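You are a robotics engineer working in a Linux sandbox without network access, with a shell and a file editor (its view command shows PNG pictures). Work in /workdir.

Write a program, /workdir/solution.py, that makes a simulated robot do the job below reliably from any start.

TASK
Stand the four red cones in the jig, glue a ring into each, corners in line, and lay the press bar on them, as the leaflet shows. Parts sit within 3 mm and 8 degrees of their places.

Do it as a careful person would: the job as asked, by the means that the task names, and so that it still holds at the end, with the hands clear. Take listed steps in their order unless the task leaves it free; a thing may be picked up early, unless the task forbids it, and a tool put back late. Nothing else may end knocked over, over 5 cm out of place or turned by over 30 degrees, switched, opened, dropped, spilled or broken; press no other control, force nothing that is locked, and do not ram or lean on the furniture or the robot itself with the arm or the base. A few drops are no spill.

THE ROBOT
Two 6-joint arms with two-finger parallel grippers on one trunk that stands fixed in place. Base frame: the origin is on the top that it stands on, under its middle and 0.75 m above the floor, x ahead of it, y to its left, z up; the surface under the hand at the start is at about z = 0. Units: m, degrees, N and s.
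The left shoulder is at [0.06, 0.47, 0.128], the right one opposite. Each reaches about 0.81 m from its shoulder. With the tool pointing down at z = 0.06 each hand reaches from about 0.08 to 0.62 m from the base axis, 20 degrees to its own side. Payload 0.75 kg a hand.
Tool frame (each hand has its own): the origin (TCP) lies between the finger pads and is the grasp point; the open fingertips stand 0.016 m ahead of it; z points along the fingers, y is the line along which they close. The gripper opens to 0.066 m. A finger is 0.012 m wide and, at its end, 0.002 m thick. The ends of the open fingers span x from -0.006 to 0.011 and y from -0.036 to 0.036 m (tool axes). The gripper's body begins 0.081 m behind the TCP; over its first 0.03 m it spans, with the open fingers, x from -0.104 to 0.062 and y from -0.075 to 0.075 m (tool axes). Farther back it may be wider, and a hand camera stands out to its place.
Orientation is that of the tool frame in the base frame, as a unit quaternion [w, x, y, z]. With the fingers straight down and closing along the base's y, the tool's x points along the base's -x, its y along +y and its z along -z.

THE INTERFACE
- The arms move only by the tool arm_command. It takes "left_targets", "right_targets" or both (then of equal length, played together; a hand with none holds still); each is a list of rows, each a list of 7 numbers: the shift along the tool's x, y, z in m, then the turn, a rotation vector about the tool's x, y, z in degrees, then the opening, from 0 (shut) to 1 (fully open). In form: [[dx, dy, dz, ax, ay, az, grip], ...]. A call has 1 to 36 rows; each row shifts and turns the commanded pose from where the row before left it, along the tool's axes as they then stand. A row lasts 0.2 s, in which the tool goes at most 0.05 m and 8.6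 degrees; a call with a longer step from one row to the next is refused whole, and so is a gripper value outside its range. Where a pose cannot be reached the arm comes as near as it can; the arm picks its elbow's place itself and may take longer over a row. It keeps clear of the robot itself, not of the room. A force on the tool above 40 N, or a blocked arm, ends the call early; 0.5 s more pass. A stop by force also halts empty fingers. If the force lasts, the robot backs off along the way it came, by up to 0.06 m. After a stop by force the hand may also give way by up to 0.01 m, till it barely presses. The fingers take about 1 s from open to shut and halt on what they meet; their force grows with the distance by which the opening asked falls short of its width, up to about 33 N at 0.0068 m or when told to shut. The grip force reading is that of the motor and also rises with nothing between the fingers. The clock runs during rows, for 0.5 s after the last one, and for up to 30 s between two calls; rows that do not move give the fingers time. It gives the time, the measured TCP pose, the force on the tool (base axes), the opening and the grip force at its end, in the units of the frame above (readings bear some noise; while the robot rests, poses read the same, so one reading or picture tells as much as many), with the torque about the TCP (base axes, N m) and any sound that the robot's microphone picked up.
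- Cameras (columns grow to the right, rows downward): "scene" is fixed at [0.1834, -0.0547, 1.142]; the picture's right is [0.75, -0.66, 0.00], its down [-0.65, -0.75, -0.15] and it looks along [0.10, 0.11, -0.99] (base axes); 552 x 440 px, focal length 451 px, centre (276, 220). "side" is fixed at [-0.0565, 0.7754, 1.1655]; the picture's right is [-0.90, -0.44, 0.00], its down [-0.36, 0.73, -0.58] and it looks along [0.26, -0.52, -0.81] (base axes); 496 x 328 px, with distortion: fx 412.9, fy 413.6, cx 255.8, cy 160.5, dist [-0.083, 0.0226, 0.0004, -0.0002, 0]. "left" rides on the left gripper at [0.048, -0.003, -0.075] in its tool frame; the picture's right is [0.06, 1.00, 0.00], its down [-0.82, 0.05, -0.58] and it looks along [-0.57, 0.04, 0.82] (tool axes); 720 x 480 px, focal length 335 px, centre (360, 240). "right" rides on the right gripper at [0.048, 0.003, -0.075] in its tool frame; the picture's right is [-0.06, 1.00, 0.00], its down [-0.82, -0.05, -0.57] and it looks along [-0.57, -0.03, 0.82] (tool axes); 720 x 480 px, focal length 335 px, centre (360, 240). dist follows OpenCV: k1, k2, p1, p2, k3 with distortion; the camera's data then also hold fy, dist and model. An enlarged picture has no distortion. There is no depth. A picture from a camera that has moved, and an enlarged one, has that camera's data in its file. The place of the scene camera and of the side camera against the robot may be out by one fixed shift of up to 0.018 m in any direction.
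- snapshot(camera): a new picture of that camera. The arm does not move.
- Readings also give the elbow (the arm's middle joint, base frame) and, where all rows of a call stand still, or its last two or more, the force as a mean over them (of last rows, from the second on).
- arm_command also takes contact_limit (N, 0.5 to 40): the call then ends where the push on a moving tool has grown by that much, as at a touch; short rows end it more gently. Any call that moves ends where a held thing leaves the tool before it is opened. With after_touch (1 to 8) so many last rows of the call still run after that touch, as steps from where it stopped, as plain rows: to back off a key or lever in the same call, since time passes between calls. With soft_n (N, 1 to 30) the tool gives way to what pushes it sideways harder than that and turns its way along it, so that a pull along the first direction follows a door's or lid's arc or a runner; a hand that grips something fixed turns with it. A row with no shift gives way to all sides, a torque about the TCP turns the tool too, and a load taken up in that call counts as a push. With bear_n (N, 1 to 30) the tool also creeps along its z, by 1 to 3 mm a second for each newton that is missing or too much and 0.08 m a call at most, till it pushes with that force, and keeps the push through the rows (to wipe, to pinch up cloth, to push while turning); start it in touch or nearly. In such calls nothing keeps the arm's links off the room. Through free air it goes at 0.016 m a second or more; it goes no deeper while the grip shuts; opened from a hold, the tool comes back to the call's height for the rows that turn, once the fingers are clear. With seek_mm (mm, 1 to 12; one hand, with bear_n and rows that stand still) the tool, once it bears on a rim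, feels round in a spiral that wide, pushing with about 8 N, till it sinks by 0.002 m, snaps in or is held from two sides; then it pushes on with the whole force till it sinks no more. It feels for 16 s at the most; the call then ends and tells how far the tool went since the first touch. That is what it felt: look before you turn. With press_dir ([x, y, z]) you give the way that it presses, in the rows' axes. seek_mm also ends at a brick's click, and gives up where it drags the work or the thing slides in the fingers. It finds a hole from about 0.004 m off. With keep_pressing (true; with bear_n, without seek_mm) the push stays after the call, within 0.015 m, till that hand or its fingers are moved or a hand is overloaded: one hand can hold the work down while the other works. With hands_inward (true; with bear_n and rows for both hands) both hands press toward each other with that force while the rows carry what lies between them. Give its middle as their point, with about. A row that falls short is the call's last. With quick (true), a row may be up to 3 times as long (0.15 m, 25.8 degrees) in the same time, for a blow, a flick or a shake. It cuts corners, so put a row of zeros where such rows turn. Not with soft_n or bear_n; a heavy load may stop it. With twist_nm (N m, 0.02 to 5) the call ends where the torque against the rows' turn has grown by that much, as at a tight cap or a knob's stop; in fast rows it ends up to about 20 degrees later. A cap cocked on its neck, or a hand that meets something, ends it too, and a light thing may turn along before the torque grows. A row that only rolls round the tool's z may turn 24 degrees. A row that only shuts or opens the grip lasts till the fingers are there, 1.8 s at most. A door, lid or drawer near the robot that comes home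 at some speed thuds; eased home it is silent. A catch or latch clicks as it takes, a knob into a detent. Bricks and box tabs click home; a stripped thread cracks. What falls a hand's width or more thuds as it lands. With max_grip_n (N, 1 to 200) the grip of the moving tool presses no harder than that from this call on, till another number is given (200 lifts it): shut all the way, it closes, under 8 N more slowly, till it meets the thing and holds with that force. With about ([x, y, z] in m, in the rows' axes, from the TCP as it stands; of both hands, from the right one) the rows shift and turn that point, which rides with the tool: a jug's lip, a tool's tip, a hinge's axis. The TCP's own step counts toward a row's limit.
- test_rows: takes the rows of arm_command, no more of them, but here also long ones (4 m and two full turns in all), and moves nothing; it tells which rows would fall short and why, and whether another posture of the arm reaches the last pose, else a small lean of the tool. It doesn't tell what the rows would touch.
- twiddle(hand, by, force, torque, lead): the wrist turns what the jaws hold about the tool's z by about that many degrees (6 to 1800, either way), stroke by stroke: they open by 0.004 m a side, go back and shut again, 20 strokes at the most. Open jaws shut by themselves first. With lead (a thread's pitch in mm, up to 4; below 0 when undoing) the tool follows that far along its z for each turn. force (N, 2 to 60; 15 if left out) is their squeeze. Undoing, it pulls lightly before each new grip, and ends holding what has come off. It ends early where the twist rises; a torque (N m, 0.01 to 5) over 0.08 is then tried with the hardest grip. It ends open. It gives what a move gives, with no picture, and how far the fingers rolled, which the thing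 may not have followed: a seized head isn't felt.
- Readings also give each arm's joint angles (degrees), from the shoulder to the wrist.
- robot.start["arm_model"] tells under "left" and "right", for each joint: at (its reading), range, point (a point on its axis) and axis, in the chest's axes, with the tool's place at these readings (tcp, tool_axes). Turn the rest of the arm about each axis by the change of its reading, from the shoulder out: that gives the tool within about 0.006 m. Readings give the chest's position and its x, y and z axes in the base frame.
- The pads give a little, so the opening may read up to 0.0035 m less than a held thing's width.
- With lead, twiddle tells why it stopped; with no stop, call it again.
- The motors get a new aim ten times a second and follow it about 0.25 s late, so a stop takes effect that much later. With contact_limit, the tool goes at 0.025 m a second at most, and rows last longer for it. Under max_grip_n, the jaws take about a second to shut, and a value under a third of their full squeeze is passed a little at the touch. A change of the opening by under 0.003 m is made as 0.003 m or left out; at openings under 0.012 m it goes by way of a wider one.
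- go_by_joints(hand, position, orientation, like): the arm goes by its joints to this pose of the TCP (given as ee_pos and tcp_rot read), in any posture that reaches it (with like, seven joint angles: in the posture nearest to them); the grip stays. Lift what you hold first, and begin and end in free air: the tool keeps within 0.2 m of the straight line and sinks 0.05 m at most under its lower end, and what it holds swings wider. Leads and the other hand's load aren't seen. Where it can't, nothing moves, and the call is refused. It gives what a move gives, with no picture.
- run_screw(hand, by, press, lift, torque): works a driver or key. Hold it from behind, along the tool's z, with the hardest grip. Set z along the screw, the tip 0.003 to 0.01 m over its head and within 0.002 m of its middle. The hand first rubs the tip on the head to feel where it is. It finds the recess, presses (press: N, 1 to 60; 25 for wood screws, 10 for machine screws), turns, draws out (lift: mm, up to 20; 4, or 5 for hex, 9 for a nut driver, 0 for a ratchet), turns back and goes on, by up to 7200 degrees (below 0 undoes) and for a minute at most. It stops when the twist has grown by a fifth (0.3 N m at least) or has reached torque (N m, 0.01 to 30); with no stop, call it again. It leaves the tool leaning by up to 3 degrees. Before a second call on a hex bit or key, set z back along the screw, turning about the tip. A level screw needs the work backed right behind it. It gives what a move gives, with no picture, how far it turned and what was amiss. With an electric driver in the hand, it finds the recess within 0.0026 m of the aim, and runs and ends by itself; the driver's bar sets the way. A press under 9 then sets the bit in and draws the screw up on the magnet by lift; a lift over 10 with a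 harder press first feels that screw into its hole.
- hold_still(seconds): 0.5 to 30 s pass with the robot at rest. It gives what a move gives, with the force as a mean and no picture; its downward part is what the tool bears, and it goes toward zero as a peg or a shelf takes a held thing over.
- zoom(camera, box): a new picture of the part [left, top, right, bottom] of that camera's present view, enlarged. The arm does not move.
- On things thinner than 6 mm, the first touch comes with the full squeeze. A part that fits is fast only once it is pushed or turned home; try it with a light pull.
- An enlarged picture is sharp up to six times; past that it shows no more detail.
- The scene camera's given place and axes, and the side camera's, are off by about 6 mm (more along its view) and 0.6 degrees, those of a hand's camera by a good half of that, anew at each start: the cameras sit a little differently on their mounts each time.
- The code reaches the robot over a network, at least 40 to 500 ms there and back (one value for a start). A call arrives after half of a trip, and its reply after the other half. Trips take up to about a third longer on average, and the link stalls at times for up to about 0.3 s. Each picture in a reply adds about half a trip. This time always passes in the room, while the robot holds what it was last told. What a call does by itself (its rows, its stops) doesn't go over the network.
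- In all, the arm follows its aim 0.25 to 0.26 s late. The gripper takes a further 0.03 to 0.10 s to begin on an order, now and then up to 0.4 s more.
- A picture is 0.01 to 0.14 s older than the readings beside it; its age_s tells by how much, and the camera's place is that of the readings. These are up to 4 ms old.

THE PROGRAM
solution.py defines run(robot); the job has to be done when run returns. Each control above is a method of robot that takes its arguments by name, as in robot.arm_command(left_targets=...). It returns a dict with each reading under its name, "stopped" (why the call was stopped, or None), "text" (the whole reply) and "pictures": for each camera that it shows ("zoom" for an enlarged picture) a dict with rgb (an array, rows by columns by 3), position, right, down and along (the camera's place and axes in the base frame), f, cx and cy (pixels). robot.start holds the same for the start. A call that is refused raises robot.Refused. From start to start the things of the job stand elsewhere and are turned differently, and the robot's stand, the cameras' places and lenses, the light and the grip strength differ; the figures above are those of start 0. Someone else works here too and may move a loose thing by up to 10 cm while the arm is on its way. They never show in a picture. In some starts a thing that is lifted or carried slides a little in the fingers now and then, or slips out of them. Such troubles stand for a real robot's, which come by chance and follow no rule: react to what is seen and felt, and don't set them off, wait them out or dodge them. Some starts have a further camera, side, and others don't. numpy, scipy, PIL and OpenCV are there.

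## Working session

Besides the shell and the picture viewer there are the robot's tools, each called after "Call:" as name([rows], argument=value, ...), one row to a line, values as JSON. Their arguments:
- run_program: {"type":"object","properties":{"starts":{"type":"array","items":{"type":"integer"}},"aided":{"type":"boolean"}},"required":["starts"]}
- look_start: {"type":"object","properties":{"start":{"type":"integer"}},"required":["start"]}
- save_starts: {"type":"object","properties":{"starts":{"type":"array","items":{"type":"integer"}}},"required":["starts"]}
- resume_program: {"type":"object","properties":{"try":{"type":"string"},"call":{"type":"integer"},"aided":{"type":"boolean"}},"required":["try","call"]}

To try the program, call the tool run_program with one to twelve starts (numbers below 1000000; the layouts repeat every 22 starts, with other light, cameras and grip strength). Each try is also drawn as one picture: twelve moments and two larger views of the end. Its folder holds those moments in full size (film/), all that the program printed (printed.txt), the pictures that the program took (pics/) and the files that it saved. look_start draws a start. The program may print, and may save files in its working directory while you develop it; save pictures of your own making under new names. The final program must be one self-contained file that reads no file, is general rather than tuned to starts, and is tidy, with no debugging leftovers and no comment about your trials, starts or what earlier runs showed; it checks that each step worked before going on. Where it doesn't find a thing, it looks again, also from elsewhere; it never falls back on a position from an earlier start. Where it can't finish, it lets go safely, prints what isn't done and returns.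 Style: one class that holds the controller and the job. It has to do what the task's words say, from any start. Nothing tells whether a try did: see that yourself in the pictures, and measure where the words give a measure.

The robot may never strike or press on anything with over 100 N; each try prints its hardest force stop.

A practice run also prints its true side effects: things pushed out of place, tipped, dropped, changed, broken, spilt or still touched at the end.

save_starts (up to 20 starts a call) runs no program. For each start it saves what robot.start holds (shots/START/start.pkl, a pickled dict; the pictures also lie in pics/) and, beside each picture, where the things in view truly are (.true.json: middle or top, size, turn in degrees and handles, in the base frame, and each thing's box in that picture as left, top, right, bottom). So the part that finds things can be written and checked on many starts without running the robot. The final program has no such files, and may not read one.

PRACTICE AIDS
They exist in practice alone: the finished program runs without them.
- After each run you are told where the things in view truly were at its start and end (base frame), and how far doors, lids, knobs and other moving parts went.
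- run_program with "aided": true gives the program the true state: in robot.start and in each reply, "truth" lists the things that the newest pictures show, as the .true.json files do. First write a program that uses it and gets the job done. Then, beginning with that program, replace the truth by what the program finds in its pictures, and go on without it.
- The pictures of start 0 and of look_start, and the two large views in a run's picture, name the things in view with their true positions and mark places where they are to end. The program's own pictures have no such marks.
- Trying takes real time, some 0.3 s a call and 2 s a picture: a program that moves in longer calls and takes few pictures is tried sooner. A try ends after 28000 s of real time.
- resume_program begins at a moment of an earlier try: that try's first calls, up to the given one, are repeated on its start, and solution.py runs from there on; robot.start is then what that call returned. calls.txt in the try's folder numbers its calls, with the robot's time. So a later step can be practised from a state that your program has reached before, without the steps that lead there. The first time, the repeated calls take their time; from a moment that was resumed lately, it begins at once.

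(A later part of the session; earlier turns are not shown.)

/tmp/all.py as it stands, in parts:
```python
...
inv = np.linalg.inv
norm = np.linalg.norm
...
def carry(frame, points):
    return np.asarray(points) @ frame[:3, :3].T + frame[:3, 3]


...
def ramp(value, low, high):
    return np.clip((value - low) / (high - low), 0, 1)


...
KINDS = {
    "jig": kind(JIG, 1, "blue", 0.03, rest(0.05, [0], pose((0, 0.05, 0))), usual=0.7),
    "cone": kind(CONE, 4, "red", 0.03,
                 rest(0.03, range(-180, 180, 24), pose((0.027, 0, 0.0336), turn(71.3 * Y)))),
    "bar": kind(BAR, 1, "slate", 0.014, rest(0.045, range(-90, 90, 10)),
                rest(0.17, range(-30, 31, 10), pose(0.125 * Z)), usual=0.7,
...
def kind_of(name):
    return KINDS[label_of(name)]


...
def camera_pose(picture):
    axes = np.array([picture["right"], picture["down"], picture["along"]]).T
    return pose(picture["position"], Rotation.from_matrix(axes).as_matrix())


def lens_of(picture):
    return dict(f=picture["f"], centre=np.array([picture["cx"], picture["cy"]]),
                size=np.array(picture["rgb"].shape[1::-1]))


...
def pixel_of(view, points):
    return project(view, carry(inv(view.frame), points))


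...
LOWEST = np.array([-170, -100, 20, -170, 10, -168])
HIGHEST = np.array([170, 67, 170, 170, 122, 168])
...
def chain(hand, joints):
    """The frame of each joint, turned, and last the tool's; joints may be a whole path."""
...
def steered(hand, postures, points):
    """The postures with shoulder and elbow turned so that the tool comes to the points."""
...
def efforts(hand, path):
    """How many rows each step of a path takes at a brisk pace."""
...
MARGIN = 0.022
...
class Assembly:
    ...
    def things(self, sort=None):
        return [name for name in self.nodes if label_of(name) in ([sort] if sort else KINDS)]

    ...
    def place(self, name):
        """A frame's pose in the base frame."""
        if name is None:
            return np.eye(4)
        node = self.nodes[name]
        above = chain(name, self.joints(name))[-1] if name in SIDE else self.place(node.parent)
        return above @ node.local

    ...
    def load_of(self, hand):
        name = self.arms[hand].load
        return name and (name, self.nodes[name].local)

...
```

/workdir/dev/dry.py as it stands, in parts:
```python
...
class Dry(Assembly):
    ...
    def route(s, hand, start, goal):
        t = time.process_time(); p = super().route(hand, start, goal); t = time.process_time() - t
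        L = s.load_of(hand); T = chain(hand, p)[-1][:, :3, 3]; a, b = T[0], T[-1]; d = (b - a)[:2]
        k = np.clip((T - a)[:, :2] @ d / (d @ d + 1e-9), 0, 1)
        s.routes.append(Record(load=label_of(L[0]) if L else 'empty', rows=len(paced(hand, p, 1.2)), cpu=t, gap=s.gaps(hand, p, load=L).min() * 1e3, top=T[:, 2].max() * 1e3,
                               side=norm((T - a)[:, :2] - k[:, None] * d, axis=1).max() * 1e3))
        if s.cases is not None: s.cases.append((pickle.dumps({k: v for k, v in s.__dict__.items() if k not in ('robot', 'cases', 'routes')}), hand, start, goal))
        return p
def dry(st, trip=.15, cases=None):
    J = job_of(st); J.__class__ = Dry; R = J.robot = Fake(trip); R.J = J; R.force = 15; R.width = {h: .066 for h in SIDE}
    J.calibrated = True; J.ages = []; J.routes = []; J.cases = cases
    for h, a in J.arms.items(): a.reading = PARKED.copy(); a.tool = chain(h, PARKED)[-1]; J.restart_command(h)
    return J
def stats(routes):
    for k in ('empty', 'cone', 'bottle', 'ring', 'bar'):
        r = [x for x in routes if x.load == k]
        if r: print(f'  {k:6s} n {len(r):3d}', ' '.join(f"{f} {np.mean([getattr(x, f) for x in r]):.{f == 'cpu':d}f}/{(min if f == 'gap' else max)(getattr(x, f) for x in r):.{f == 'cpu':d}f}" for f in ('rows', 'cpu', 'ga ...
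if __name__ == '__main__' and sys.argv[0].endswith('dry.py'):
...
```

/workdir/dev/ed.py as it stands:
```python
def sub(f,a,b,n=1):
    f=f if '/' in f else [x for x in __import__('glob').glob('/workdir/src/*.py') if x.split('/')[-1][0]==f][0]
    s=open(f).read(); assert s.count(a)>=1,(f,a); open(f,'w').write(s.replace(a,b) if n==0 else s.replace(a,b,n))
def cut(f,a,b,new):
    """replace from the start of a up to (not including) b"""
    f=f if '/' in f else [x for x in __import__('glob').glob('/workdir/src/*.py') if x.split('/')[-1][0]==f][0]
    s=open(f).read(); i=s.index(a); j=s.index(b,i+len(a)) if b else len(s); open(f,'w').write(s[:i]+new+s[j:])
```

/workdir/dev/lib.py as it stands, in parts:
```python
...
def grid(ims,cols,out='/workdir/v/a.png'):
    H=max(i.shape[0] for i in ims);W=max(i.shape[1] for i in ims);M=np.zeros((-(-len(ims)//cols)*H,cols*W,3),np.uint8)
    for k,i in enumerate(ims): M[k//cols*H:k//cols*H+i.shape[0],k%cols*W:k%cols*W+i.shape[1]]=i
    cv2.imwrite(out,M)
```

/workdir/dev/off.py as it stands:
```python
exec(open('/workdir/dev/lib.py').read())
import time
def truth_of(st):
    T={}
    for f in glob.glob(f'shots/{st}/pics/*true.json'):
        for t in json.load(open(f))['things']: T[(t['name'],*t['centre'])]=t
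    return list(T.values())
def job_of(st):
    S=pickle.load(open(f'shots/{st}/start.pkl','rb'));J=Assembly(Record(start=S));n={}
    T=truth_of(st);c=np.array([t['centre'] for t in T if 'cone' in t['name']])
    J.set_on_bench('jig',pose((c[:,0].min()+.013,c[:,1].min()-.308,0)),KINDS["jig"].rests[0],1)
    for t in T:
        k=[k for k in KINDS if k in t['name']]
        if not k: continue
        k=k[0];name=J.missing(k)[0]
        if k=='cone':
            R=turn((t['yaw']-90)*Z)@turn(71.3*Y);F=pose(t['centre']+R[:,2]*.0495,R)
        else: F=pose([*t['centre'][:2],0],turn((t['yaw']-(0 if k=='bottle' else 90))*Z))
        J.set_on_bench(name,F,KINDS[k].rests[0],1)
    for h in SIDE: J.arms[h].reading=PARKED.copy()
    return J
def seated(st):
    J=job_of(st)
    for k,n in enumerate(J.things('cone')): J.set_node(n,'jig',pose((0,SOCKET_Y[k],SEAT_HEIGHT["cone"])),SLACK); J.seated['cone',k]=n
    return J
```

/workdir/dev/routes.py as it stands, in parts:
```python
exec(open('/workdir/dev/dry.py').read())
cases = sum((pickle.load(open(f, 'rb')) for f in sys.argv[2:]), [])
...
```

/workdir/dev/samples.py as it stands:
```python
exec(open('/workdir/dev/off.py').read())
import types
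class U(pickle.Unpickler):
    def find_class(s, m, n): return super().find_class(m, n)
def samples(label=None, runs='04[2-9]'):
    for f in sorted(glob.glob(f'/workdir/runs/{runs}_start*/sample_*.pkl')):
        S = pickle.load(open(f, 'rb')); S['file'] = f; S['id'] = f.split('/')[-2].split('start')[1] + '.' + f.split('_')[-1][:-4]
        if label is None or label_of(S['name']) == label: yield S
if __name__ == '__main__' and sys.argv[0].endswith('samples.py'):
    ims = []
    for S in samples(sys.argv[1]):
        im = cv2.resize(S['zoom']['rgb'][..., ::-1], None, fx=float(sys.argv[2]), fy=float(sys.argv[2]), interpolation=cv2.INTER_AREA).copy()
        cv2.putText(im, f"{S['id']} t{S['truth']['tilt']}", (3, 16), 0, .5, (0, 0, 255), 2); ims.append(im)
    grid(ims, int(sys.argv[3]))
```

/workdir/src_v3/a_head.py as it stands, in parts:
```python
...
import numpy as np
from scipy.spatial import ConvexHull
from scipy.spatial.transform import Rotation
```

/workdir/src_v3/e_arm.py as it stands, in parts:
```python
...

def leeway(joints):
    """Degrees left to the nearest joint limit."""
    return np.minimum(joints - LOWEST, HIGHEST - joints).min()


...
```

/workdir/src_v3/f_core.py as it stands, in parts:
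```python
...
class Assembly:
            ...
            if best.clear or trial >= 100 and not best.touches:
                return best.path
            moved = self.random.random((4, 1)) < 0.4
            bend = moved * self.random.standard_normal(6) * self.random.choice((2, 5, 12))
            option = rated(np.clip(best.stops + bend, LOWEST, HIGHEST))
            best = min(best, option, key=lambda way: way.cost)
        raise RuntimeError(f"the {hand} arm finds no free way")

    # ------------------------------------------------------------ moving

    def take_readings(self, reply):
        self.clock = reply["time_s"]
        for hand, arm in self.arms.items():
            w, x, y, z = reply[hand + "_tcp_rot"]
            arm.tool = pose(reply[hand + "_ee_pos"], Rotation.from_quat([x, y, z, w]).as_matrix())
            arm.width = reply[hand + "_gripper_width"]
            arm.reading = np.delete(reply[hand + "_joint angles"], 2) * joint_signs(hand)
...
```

View /workdir/v/a.png

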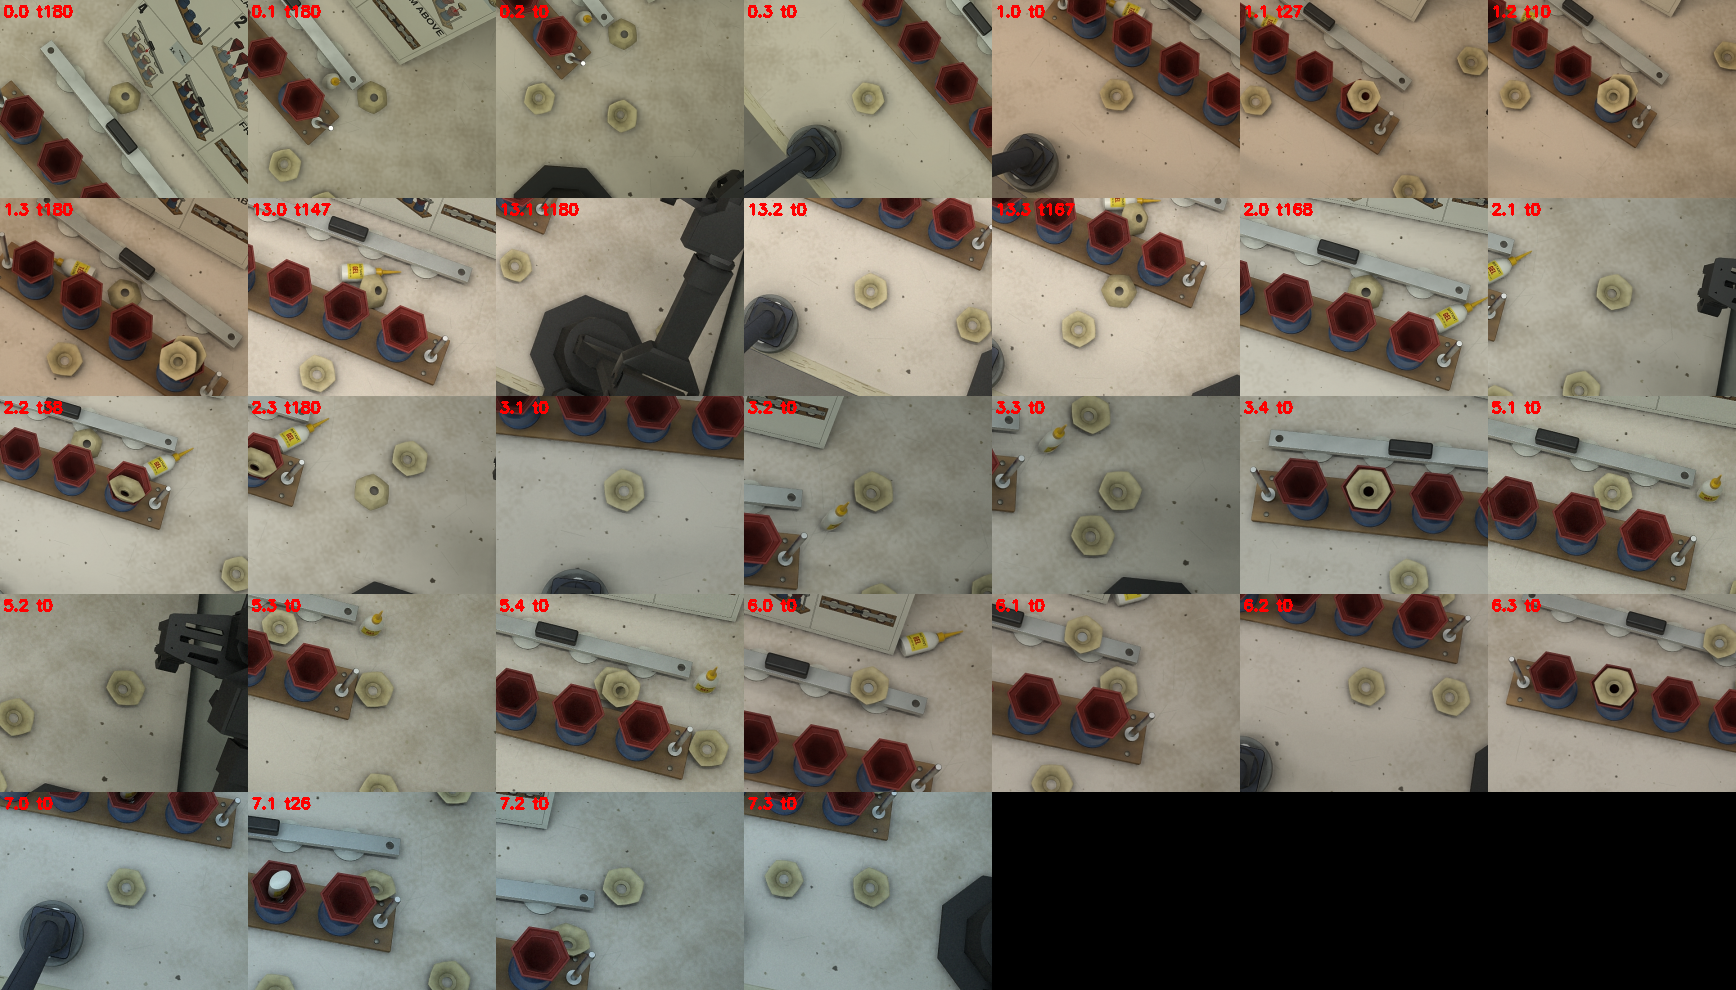

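```bash
cd /workdir && cat > /tmp/a.py <<'EOF'
exec(open('/workdir/dev/samples.py').read())
ims=[]
for S in samples('ring'):
    if S['id'] in ('0.0','2.3','13.1','1.3','2.2','7.1','3.2','13.3','6.3'):
        if 'hand' not in S: print(S['id'],'no hand'); continue
        h,st,pic=S['hand']
        v=Record(frame=camera_pose(pic),**lens_of(pic)); u=pixel_of(v,np.array([S['truth']['centre']]))[0].astype(int)
        u=np.clip(u,[90,90],[630,390])
        im=cv2.resize(pic['rgb'][u[1]-90:u[1]+90,u[0]-90:u[0]+90,::-1],None,fx=2.5,fy=2.5,interpolation=cv2.INTER_CUBIC).copy()
        cv2.putText(im, f"{S['id']} t{S['truth']['tilt']}", (3, 16), 0, .5, (0, 0, 255), 2); ims.append(im)
grid(ims,4)
EOF
python3 /tmp/a.py; python3 - <<'EOF'
import sys; sys.argv=['x']
exec(open('/workdir/dev/samples.py').read())
ims=[]
for lab in ('cone','bar'):
  for S in samples(lab):
    if lab=='bar' and S['truth']['tilt']==0 and S['id'] not in('1.4','2.4','13.4'): continue
    im=cv2.resize(S['zoom']['rgb'][...,::-1],None,fx=.55,fy=.55,interpolation=cv2.INTER_AREA).copy()
    cv2.putText(im, f"{S['id']} t{S['truth']['tilt']}", (3, 16), 0, .5, (0, 0, 255), 2); ims.append(im)
grid(ims,6,'/workdir/v/b.png')
EOF
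```

```text
(no output)
```

View /workdir/v/a.png

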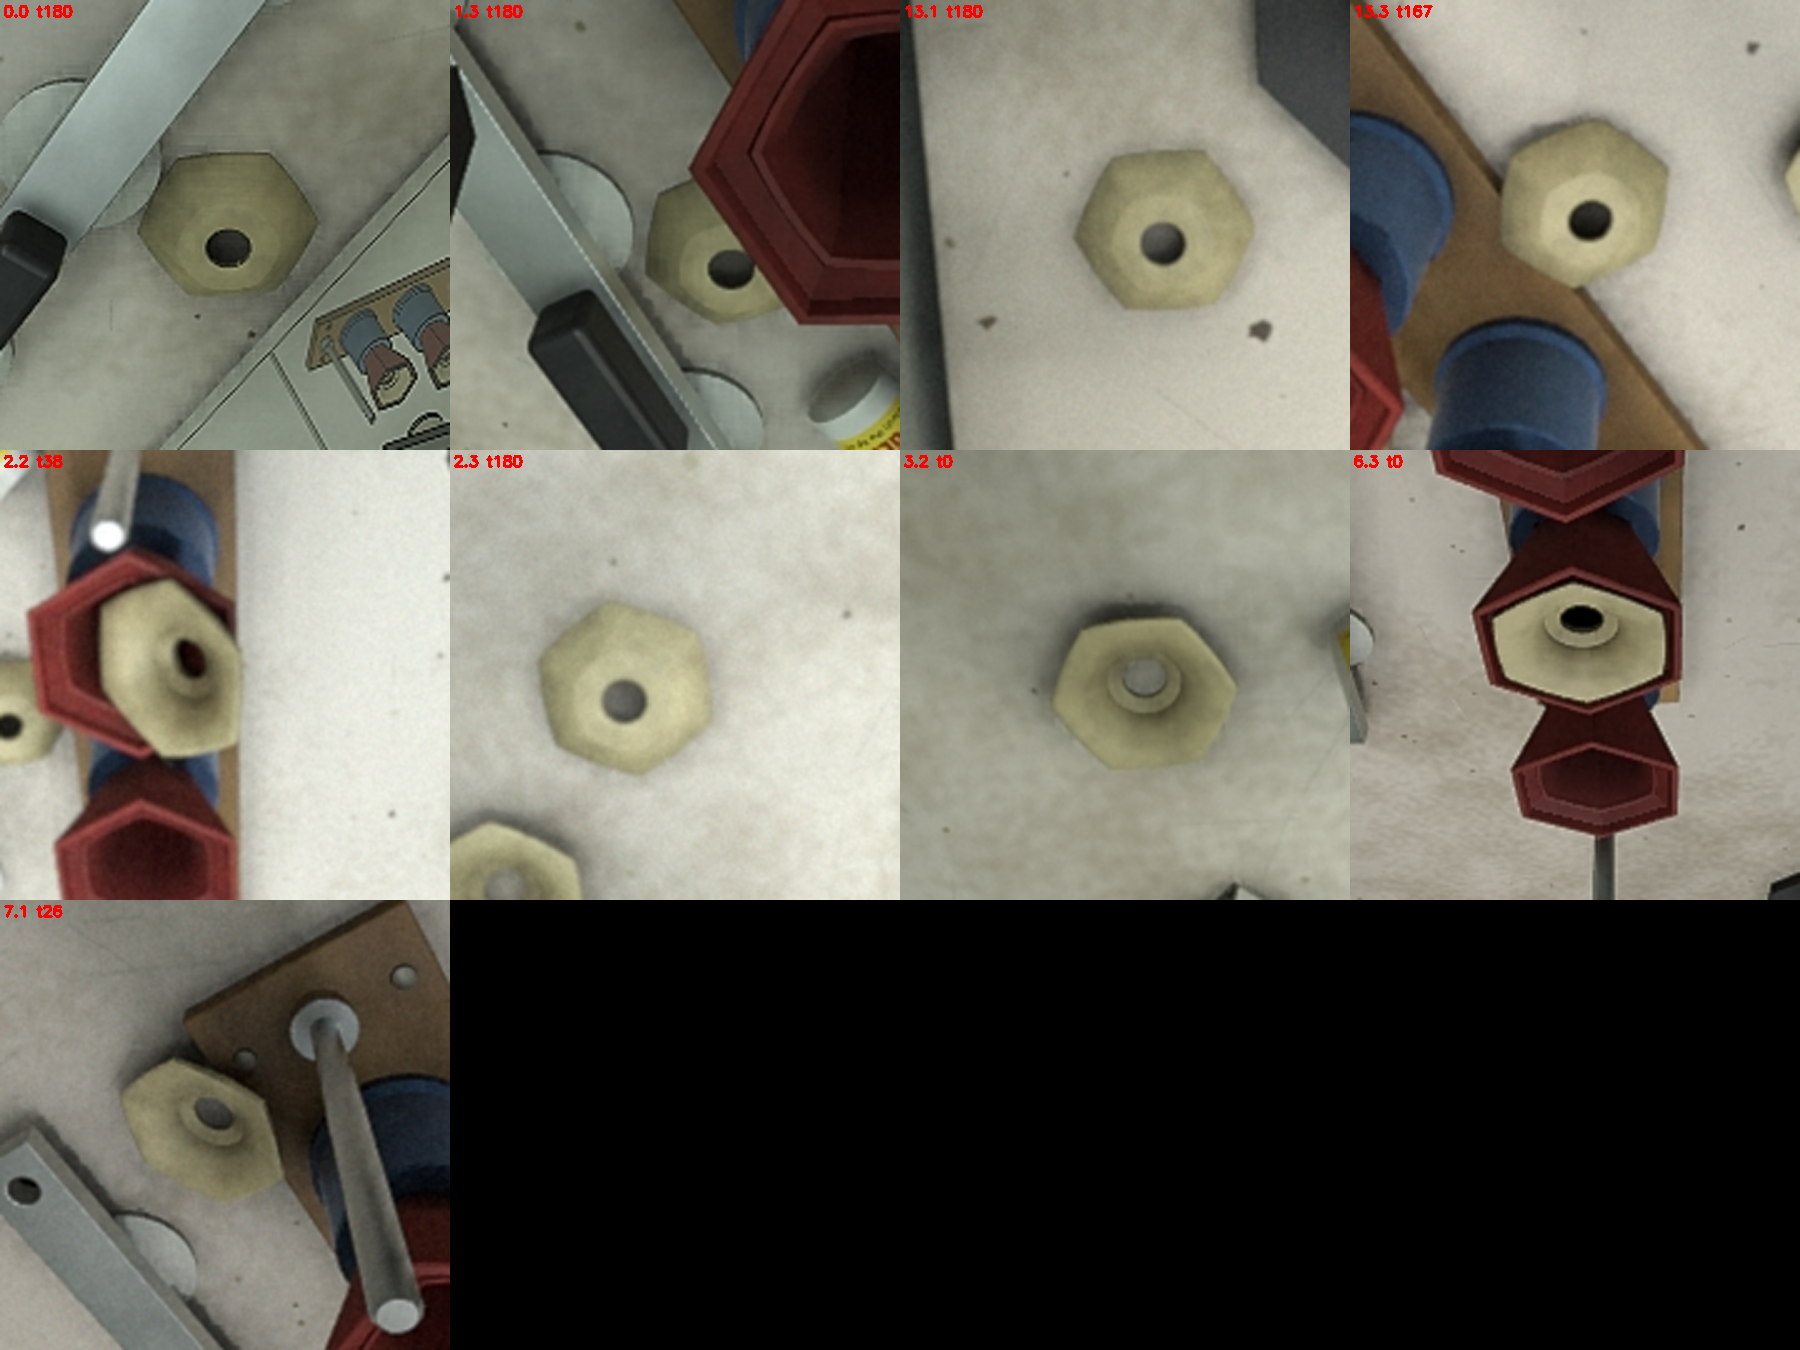

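View /workdir/v/b.png

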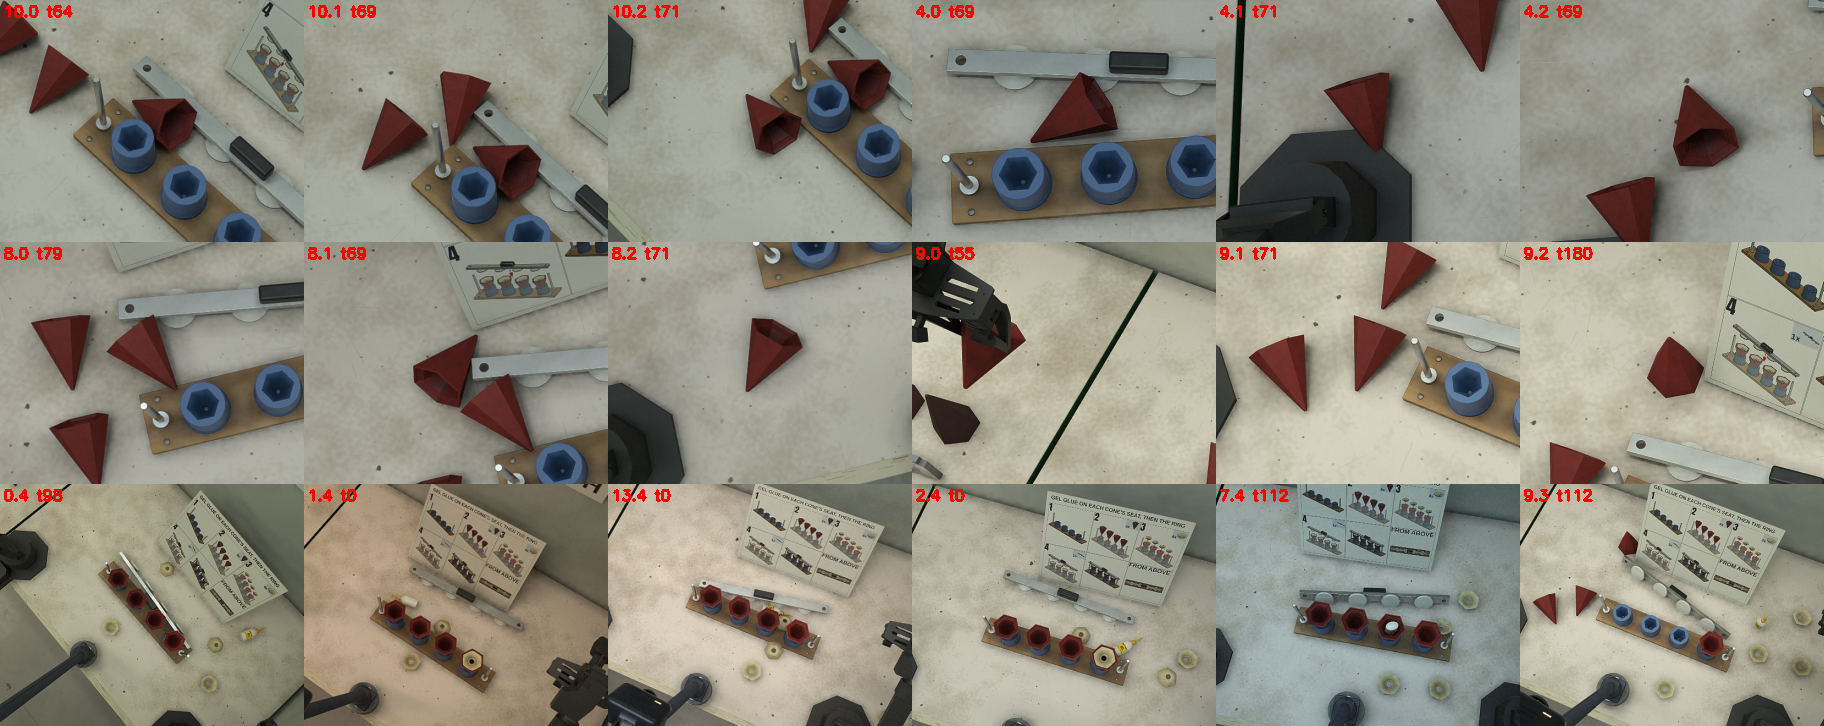

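```bash
cd /workdir && cat dev/ed.py && python3 - <<'EOF'
import sys; sys.argv=['x']
exec(open('/workdir/dev/samples.py').read())
S=next(samples('ring')); print(S.keys(), S['hand'][1].keys()); print(S['truth']); print([ (t['name'],t['centre']) for t in S['all']])
for k in KINDS: print(k,len(KINDS[k].balls))
# bottle pictures
ims=[]
for S in samples('ring'):
    if S['id'] in ('13.0','2.0','7.1','1.3','6.0','0.1') and 'hand' in S:
        ims.append(S['hand'][2]['rgb'][...,::-1])
grid(ims,3)
EOF
```

```text
def sub(f,a,b,n=1):
    f=f if '/' in f else [x for x in __import__('glob').glob('/workdir/src/*.py') if x.split('/')[-1][0]==f][0]
    s=open(f).read(); assert s.count(a)>=1,(f,a); open(f,'w').write(s.replace(a,b) if n==0 else s.replace(a,b,n))
def cut(f,a,b,new):
    """replace from the start of a up to (not including) b"""
    f=f if '/' in f else [x for x in __import__('glob').glob('/workdir/src/*.py') if x.split('/')[-1][0]==f][0]
    s=open(f).read(); i=s.index(a); j=s.index(b,i+len(a)) if b else len(s); open(f,'w').write(s[:i]+new+s[j:])
dict_keys(['name', 'truth', 'all', 'fell', 'scene', 'zoom', 'hand', 'file', 'id']) dict_keys(['nodes', 'arms', 'slots', 'seated', 'homes', 'strayed', 'fresh_until', 'last_let_go', 'unglued', 'calibrated', 'doubt', 'random', 'white', 'lenses', 'clock', 'dropped', 'armed'])
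{'name': 'cream ring', 'centre': [0.467, 0.037, 0.008], 'size': [0.067, 0.058, 0.016], 'yaw': 156.0, 'tilt': 180, 'foot_top_z': [0.0, 0.016]}
[('red cone', [0.283, 0.12, 0.067]), ('cream ring', [0.182, -0.262, 0.008]), ('red cone', [0.283, -0.08, 0.067]), ('cream ring', [0.185, -0.372, 0.008]), ('red cone', [0.283, 0.02, 0.067]), ('cream ring', [0.467, 0.037, 0.008]), ('red cone', [0.283, -0.18, 0.067]), ('cream ring', [0.386, -0.395, 0.008]), ('press bar', [0.405, -0.015, 0.024]), ('gel glue bottle', [0.356, -0.201, 0.054])]
jig 334
cone 41
bar 95
ring 18
bottle 18
```

View /workdir/v/a.png

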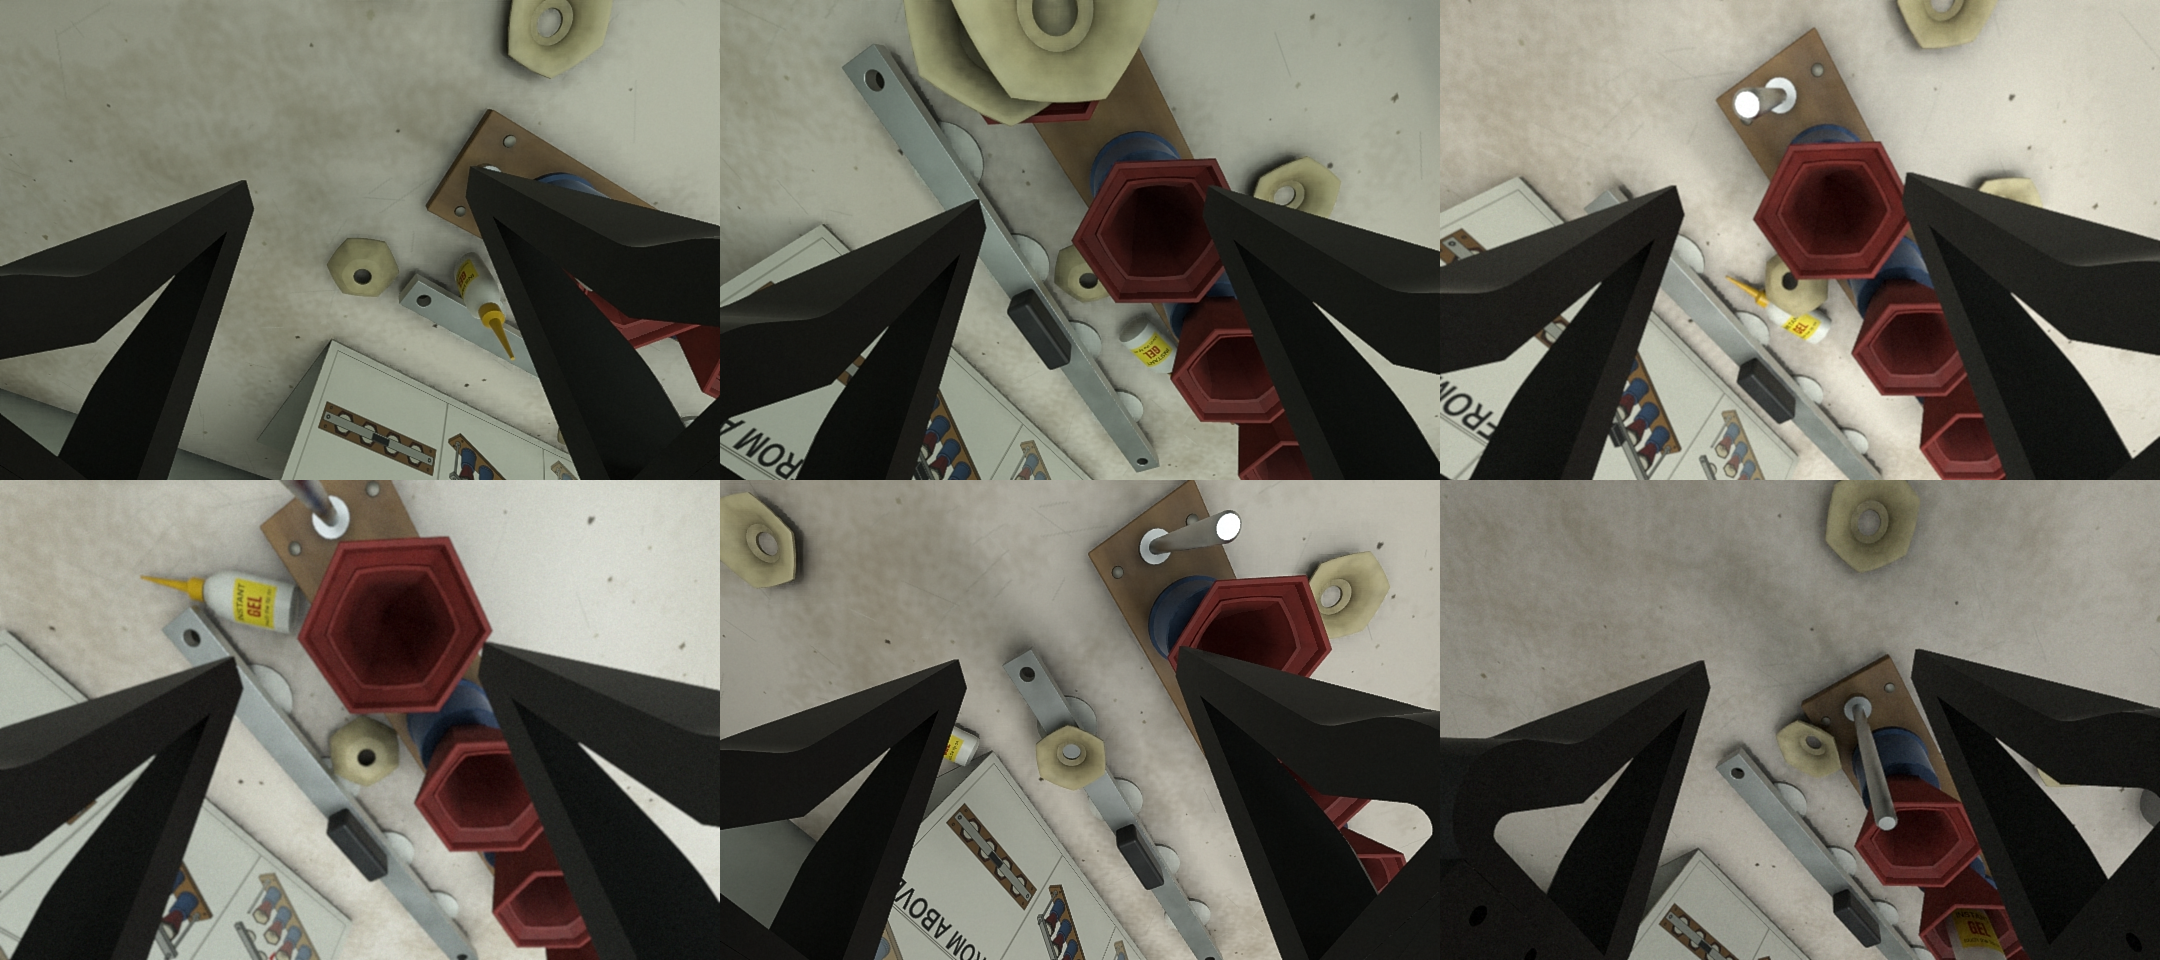

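```bash
cd /workdir && cat dev/routes.py; python3 - <<'EOF'
exec(open('dev/ed.py').read())
sub('/workdir/dev/dry.py',"side=norm(","over=((abs(carry(inv(s.place('jig')), T[1:])[:, :2] - [.07, 0]) < [.12, .24]).all(1) * norm(np.diff(T, axis=0), axis=1)).sum() * 1e3, length=norm(np.diff(T, axis=0), axis=1).sum() * 1e3, side=norm(")
sub('/workdir/dev/dry.py',"'top', 'side')","'top', 'side', 'over', 'length')")
EOF
time python3 dev/dry.py /tmp/cases.pkl .15 0 3 7 9 12 15 18 21
```

```text
exec(open('/workdir/dev/dry.py').read())
cases = sum((pickle.load(open(f, 'rb')) for f in sys.argv[2:]), [])
R = []
for i, (d, hand, start, goal) in enumerate(cases):
    J = Dry.__new__(Dry); J.__dict__.update(pickle.loads(d)); J.cases = None; J.routes = R
    L = J.load_of(hand)
    if sys.argv[1] != 'all' and (label_of(L[0]) if L else 'empty') != sys.argv[1]: continue
    try: J.route(hand, start, goal); R[-1].i = i
    except RuntimeError as e: print(i, e)
stats(R)
for f in ('rows', 'cpu', 'top'): print(f, [(x.i, x.load, round(getattr(x, f), 1)) for x in sorted(R, key=lambda x: -getattr(x, f))[:5]])
0 time 474 calls 268 cpu 46 ages [32, 32, 33, 33]
3 time 473 calls 268 cpu 47 ages [32, 32, 33, 32]
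7 time 474 calls 268 cpu 42 ages [32, 33, 34, 37]
9 time 478 calls 268 cpu 49 ages [33, 35, 33, 33]
12 time 481 calls 268 cpu 46 ages [33, 33, 35, 35]
15 time 489 calls 270 cpu 49 ages [33, 32, 32, 42]
18 time 493 calls 269 cpu 50 ages [34, 35, 36, 33]
21 time 479 calls 268 cpu 51 ages [32, 35, 34, 34]
  empty  n 120 rows 18/35 cpu 0.2/1.2 gap 24/9 top 240/452 side 29/171 over 185/499 length 426/896
  cone   n  32 rows 20/28 cpu 0.5/1.3 gap 20/15 top 227/292 side 8/44 over 299/417 length 508/670
  bottle n  64 rows 28/32 cpu 0.3/0.8 gap 17/5 top 225/285 side 12/28 over 316/502 length 407/662
  ring   n  32 rows 16/35 cpu 0.3/1.0 gap 22/11 top 213/299 side 30/214 over 245/456 length 475/826
  bar    n   8 rows 9/9 cpu 0.3/0.3 gap 26/14 top 243/256 side 2/3 over 256/272 length 256/272
real	6m7.651s
user	6m16.714s
sys	0m3.133s
```

```bash
cd /workdir && diff -rq src src_v3; ls -la /tmp/cases.pkl; grep -n "def route" -A48 src/f_core.py | head -5; grep -n "over=" dev/dry.py | cut -c1-80
```

```text
-rw-r--r-- 1 agent agent 26473816 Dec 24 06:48 /tmp/cases.pkl
421:    def route(self, hand, start, goal):
422-        """A path of joint angles from the start to the goal that keeps clear of everything.
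423-
424-        The straight way and arches over it are tried first; the best is then bent at random.
425-        A load is kept low and near the straight way, so that it wouldn't fall far.
34:                               over=((abs(carry(inv(s.place('jig')), T[1:])[:
```

```bash
cd /workdir && python3 - <<'EOF'
exec(open('dev/ed.py').read())
cut('f','    def route(self, hand, start, goal):','    # ------------------------------------------------------------ moving','''    def tracks(self, first, last, loaded):
        """Rough ways between two points: the straight one and, for a load, round the jig's near side."""
        tracks = [np.array([first, last])]
        if loaded:
            x, y, _ = self.place("jig")[:3, 3]
            ends = tracks[0].clip([-1, y - 0.28, -1], [x - 0.085, y + 0.28, 1])
            corners = ends + 0.04 * np.sign(ends[::-1] - ends) * Y * (abs(ends[:, 1:2] - y) < 0.17)
            tracks += [np.vstack([first, corners[picked], last]) for picked in ([0], [1], [0, 1])]
        return tracks

    def route(self, hand, start, goal):
        """A path of joint angles from the start to the goal that keeps clear of everything.

        Arches over some rough ways are tried first; the best is then bent at random.
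        A load is carried low, not far and over free bench.
        """
        load = self.load_of(hand)
        ends = self.gaps(hand, [start, goal], load=load)
        crowd = KDTree(np.vstack([carry(self.place(name), kind_of(name).balls[:, :3])[:, :2] for name in self.things()
                                  if name != self.arms[hand].load] + [[0, 0]]))

        def drafted(stops):
            path = np.vstack([np.linspace(a, b, 2 + int(abs(b - a).max() / 2))
                              for a, b in zip((start, *stops), (*stops, goal))])
            cost = 4 * efforts(hand, path).sum()
            if load:
                points = chain(hand, path)[-1][:, :3, 3]
                hazard = 4 * points[:, 2] + 4 * ramp(-crowd.query(points[:, :2])[0], -0.045, -0.015)
                cost += 150 * hazard[1:] @ norm(np.diff(points, axis=0), axis=1)
            return Record(stops=stops, path=path, cost=cost)

        def better(best, way):
            if way.cost < best.cost:
                gone = np.r_[0, np.cumsum(abs(np.diff(way.path, axis=0)).max(1))][:, None]
                wanted = np.minimum(ends[0] + (gone - 3) / 1200, ends[1] + (gone[-1] - gone - 3) / 1200)
                gaps = self.gaps(hand, way.path, load=load)
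                lack = (wanted.clip(max=MARGIN) - gaps).clip(min=0) * 1000
                way.touches = (gaps < np.minimum(0.004, ends.min(0) - 0.002)).any()
                way.clear = lack.max() < 3 and not way.touches
                way.cost += (lack ** 2 * (1 + 9 * ramp(-gaps, -0.012, 0))).sum() + 500 * way.touches
            return min(best, way, key=lambda way: way.cost)

        best = better(Record(cost=np.inf), drafted(np.linspace(start, goal, 7)[1:-1]))
        if load or not best.clear:
            tracks = self.tracks(*chain(hand, [start, goal])[-1][:, :3, 3], load)
            for way in sorted(map(drafted, arches(hand, start, goal, tracks)), key=lambda way: way.cost):
                best = better(best, way)
        for trial in range(900):
            if best.clear or trial >= 100 and not best.touches:
                return best.path
            moved = self.random.random((len(best.stops), 1)) < 0.4
            bend = moved * self.random.standard_normal(6) * self.random.choice((2, 5, 12))
            best = better(best, drafted(np.clip(best.stops + bend, LOWEST, HIGHEST)))
        raise RuntimeError(f"the {hand} arm finds no free way")

''')
sub('e','def leeway(joints):','''def arches(hand, start, goal, tracks):
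    """Sets of five postures between two others, which lead the tool along tracks, lifted more or less."""
    postures, points = [], []
    for track, steep, *lifts in itertools.product(tracks, (False, True), *[(0, 0.04, 0.09, 0.15)] * 2):
        gone = np.r_[0, np.cumsum(norm(np.diff(track, axis=0), axis=1))]
        shares = np.array([0.05, 0.28, 0.5, 0.72, 0.95] if steep else [0.14, 0.32, 0.5, 0.68, 0.86])
        marks = gone[-1] * (np.r_[0, shares[1:-1], 1] if steep else shares)
        postures.append(start + shares[:, None] * (goal - start))
        points.append(np.transpose([np.interp(marks, gone, values) for values in track.T])
                      + np.interp(shares, (0.35, 0.65), lifts)[:, None] * Z)
    return steered(hand, np.vstack(postures), np.vstack(points)).reshape(-1, 5, 6)


def leeway(joints):''')
sub('a','import ConvexHull','import ConvexHull, KDTree')
EOF
time python3 dev/routes.py all /tmp/cases.pkl
```

```text
  empty  n 120 rows 17/32 cpu 0.2/1.5 gap 25/10 top 240/410 side 21/116 over 177/453 length 408/743
  cone   n  32 rows 21/28 cpu 0.5/2.9 gap 21/14 top 200/292 side 76/168 over 132/410 length 536/834
  bottle n  64 rows 28/32 cpu 0.4/1.3 gap 17/5 top 222/286 side 23/149 over 281/501 length 418/686
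  ring   n  32 rows 17/37 cpu 0.6/2.9 gap 23/11 top 202/291 side 59/214 over 162/448 length 474/897
  bar    n   8 rows 9/12 cpu 0.2/0.9 gap 24/14 top 241/243 side 6/35 over 259/327 length 259/327
rows [(188, 'ring', 37), (85, 'bottle', 32), (104, 'empty', 32), (136, 'empty', 32), (148, 'bottle', 32)]
cpu [(178, 'ring', 2.9), (163, 'cone', 2.9), (188, 'ring', 2.9), (92, 'ring', 2.1), (114, 'ring', 1.7)]
top [(72, 'empty', np.float64(410.1)), (8, 'empty', np.float64(389.5)), (40, 'empty', np.float64(389.5)), (232, 'empty', np.float64(388.3)), (31, 'empty', np.float64(380.8))]
real	1m33.076s
user	1m27.911s
sys	0m3.605s
```

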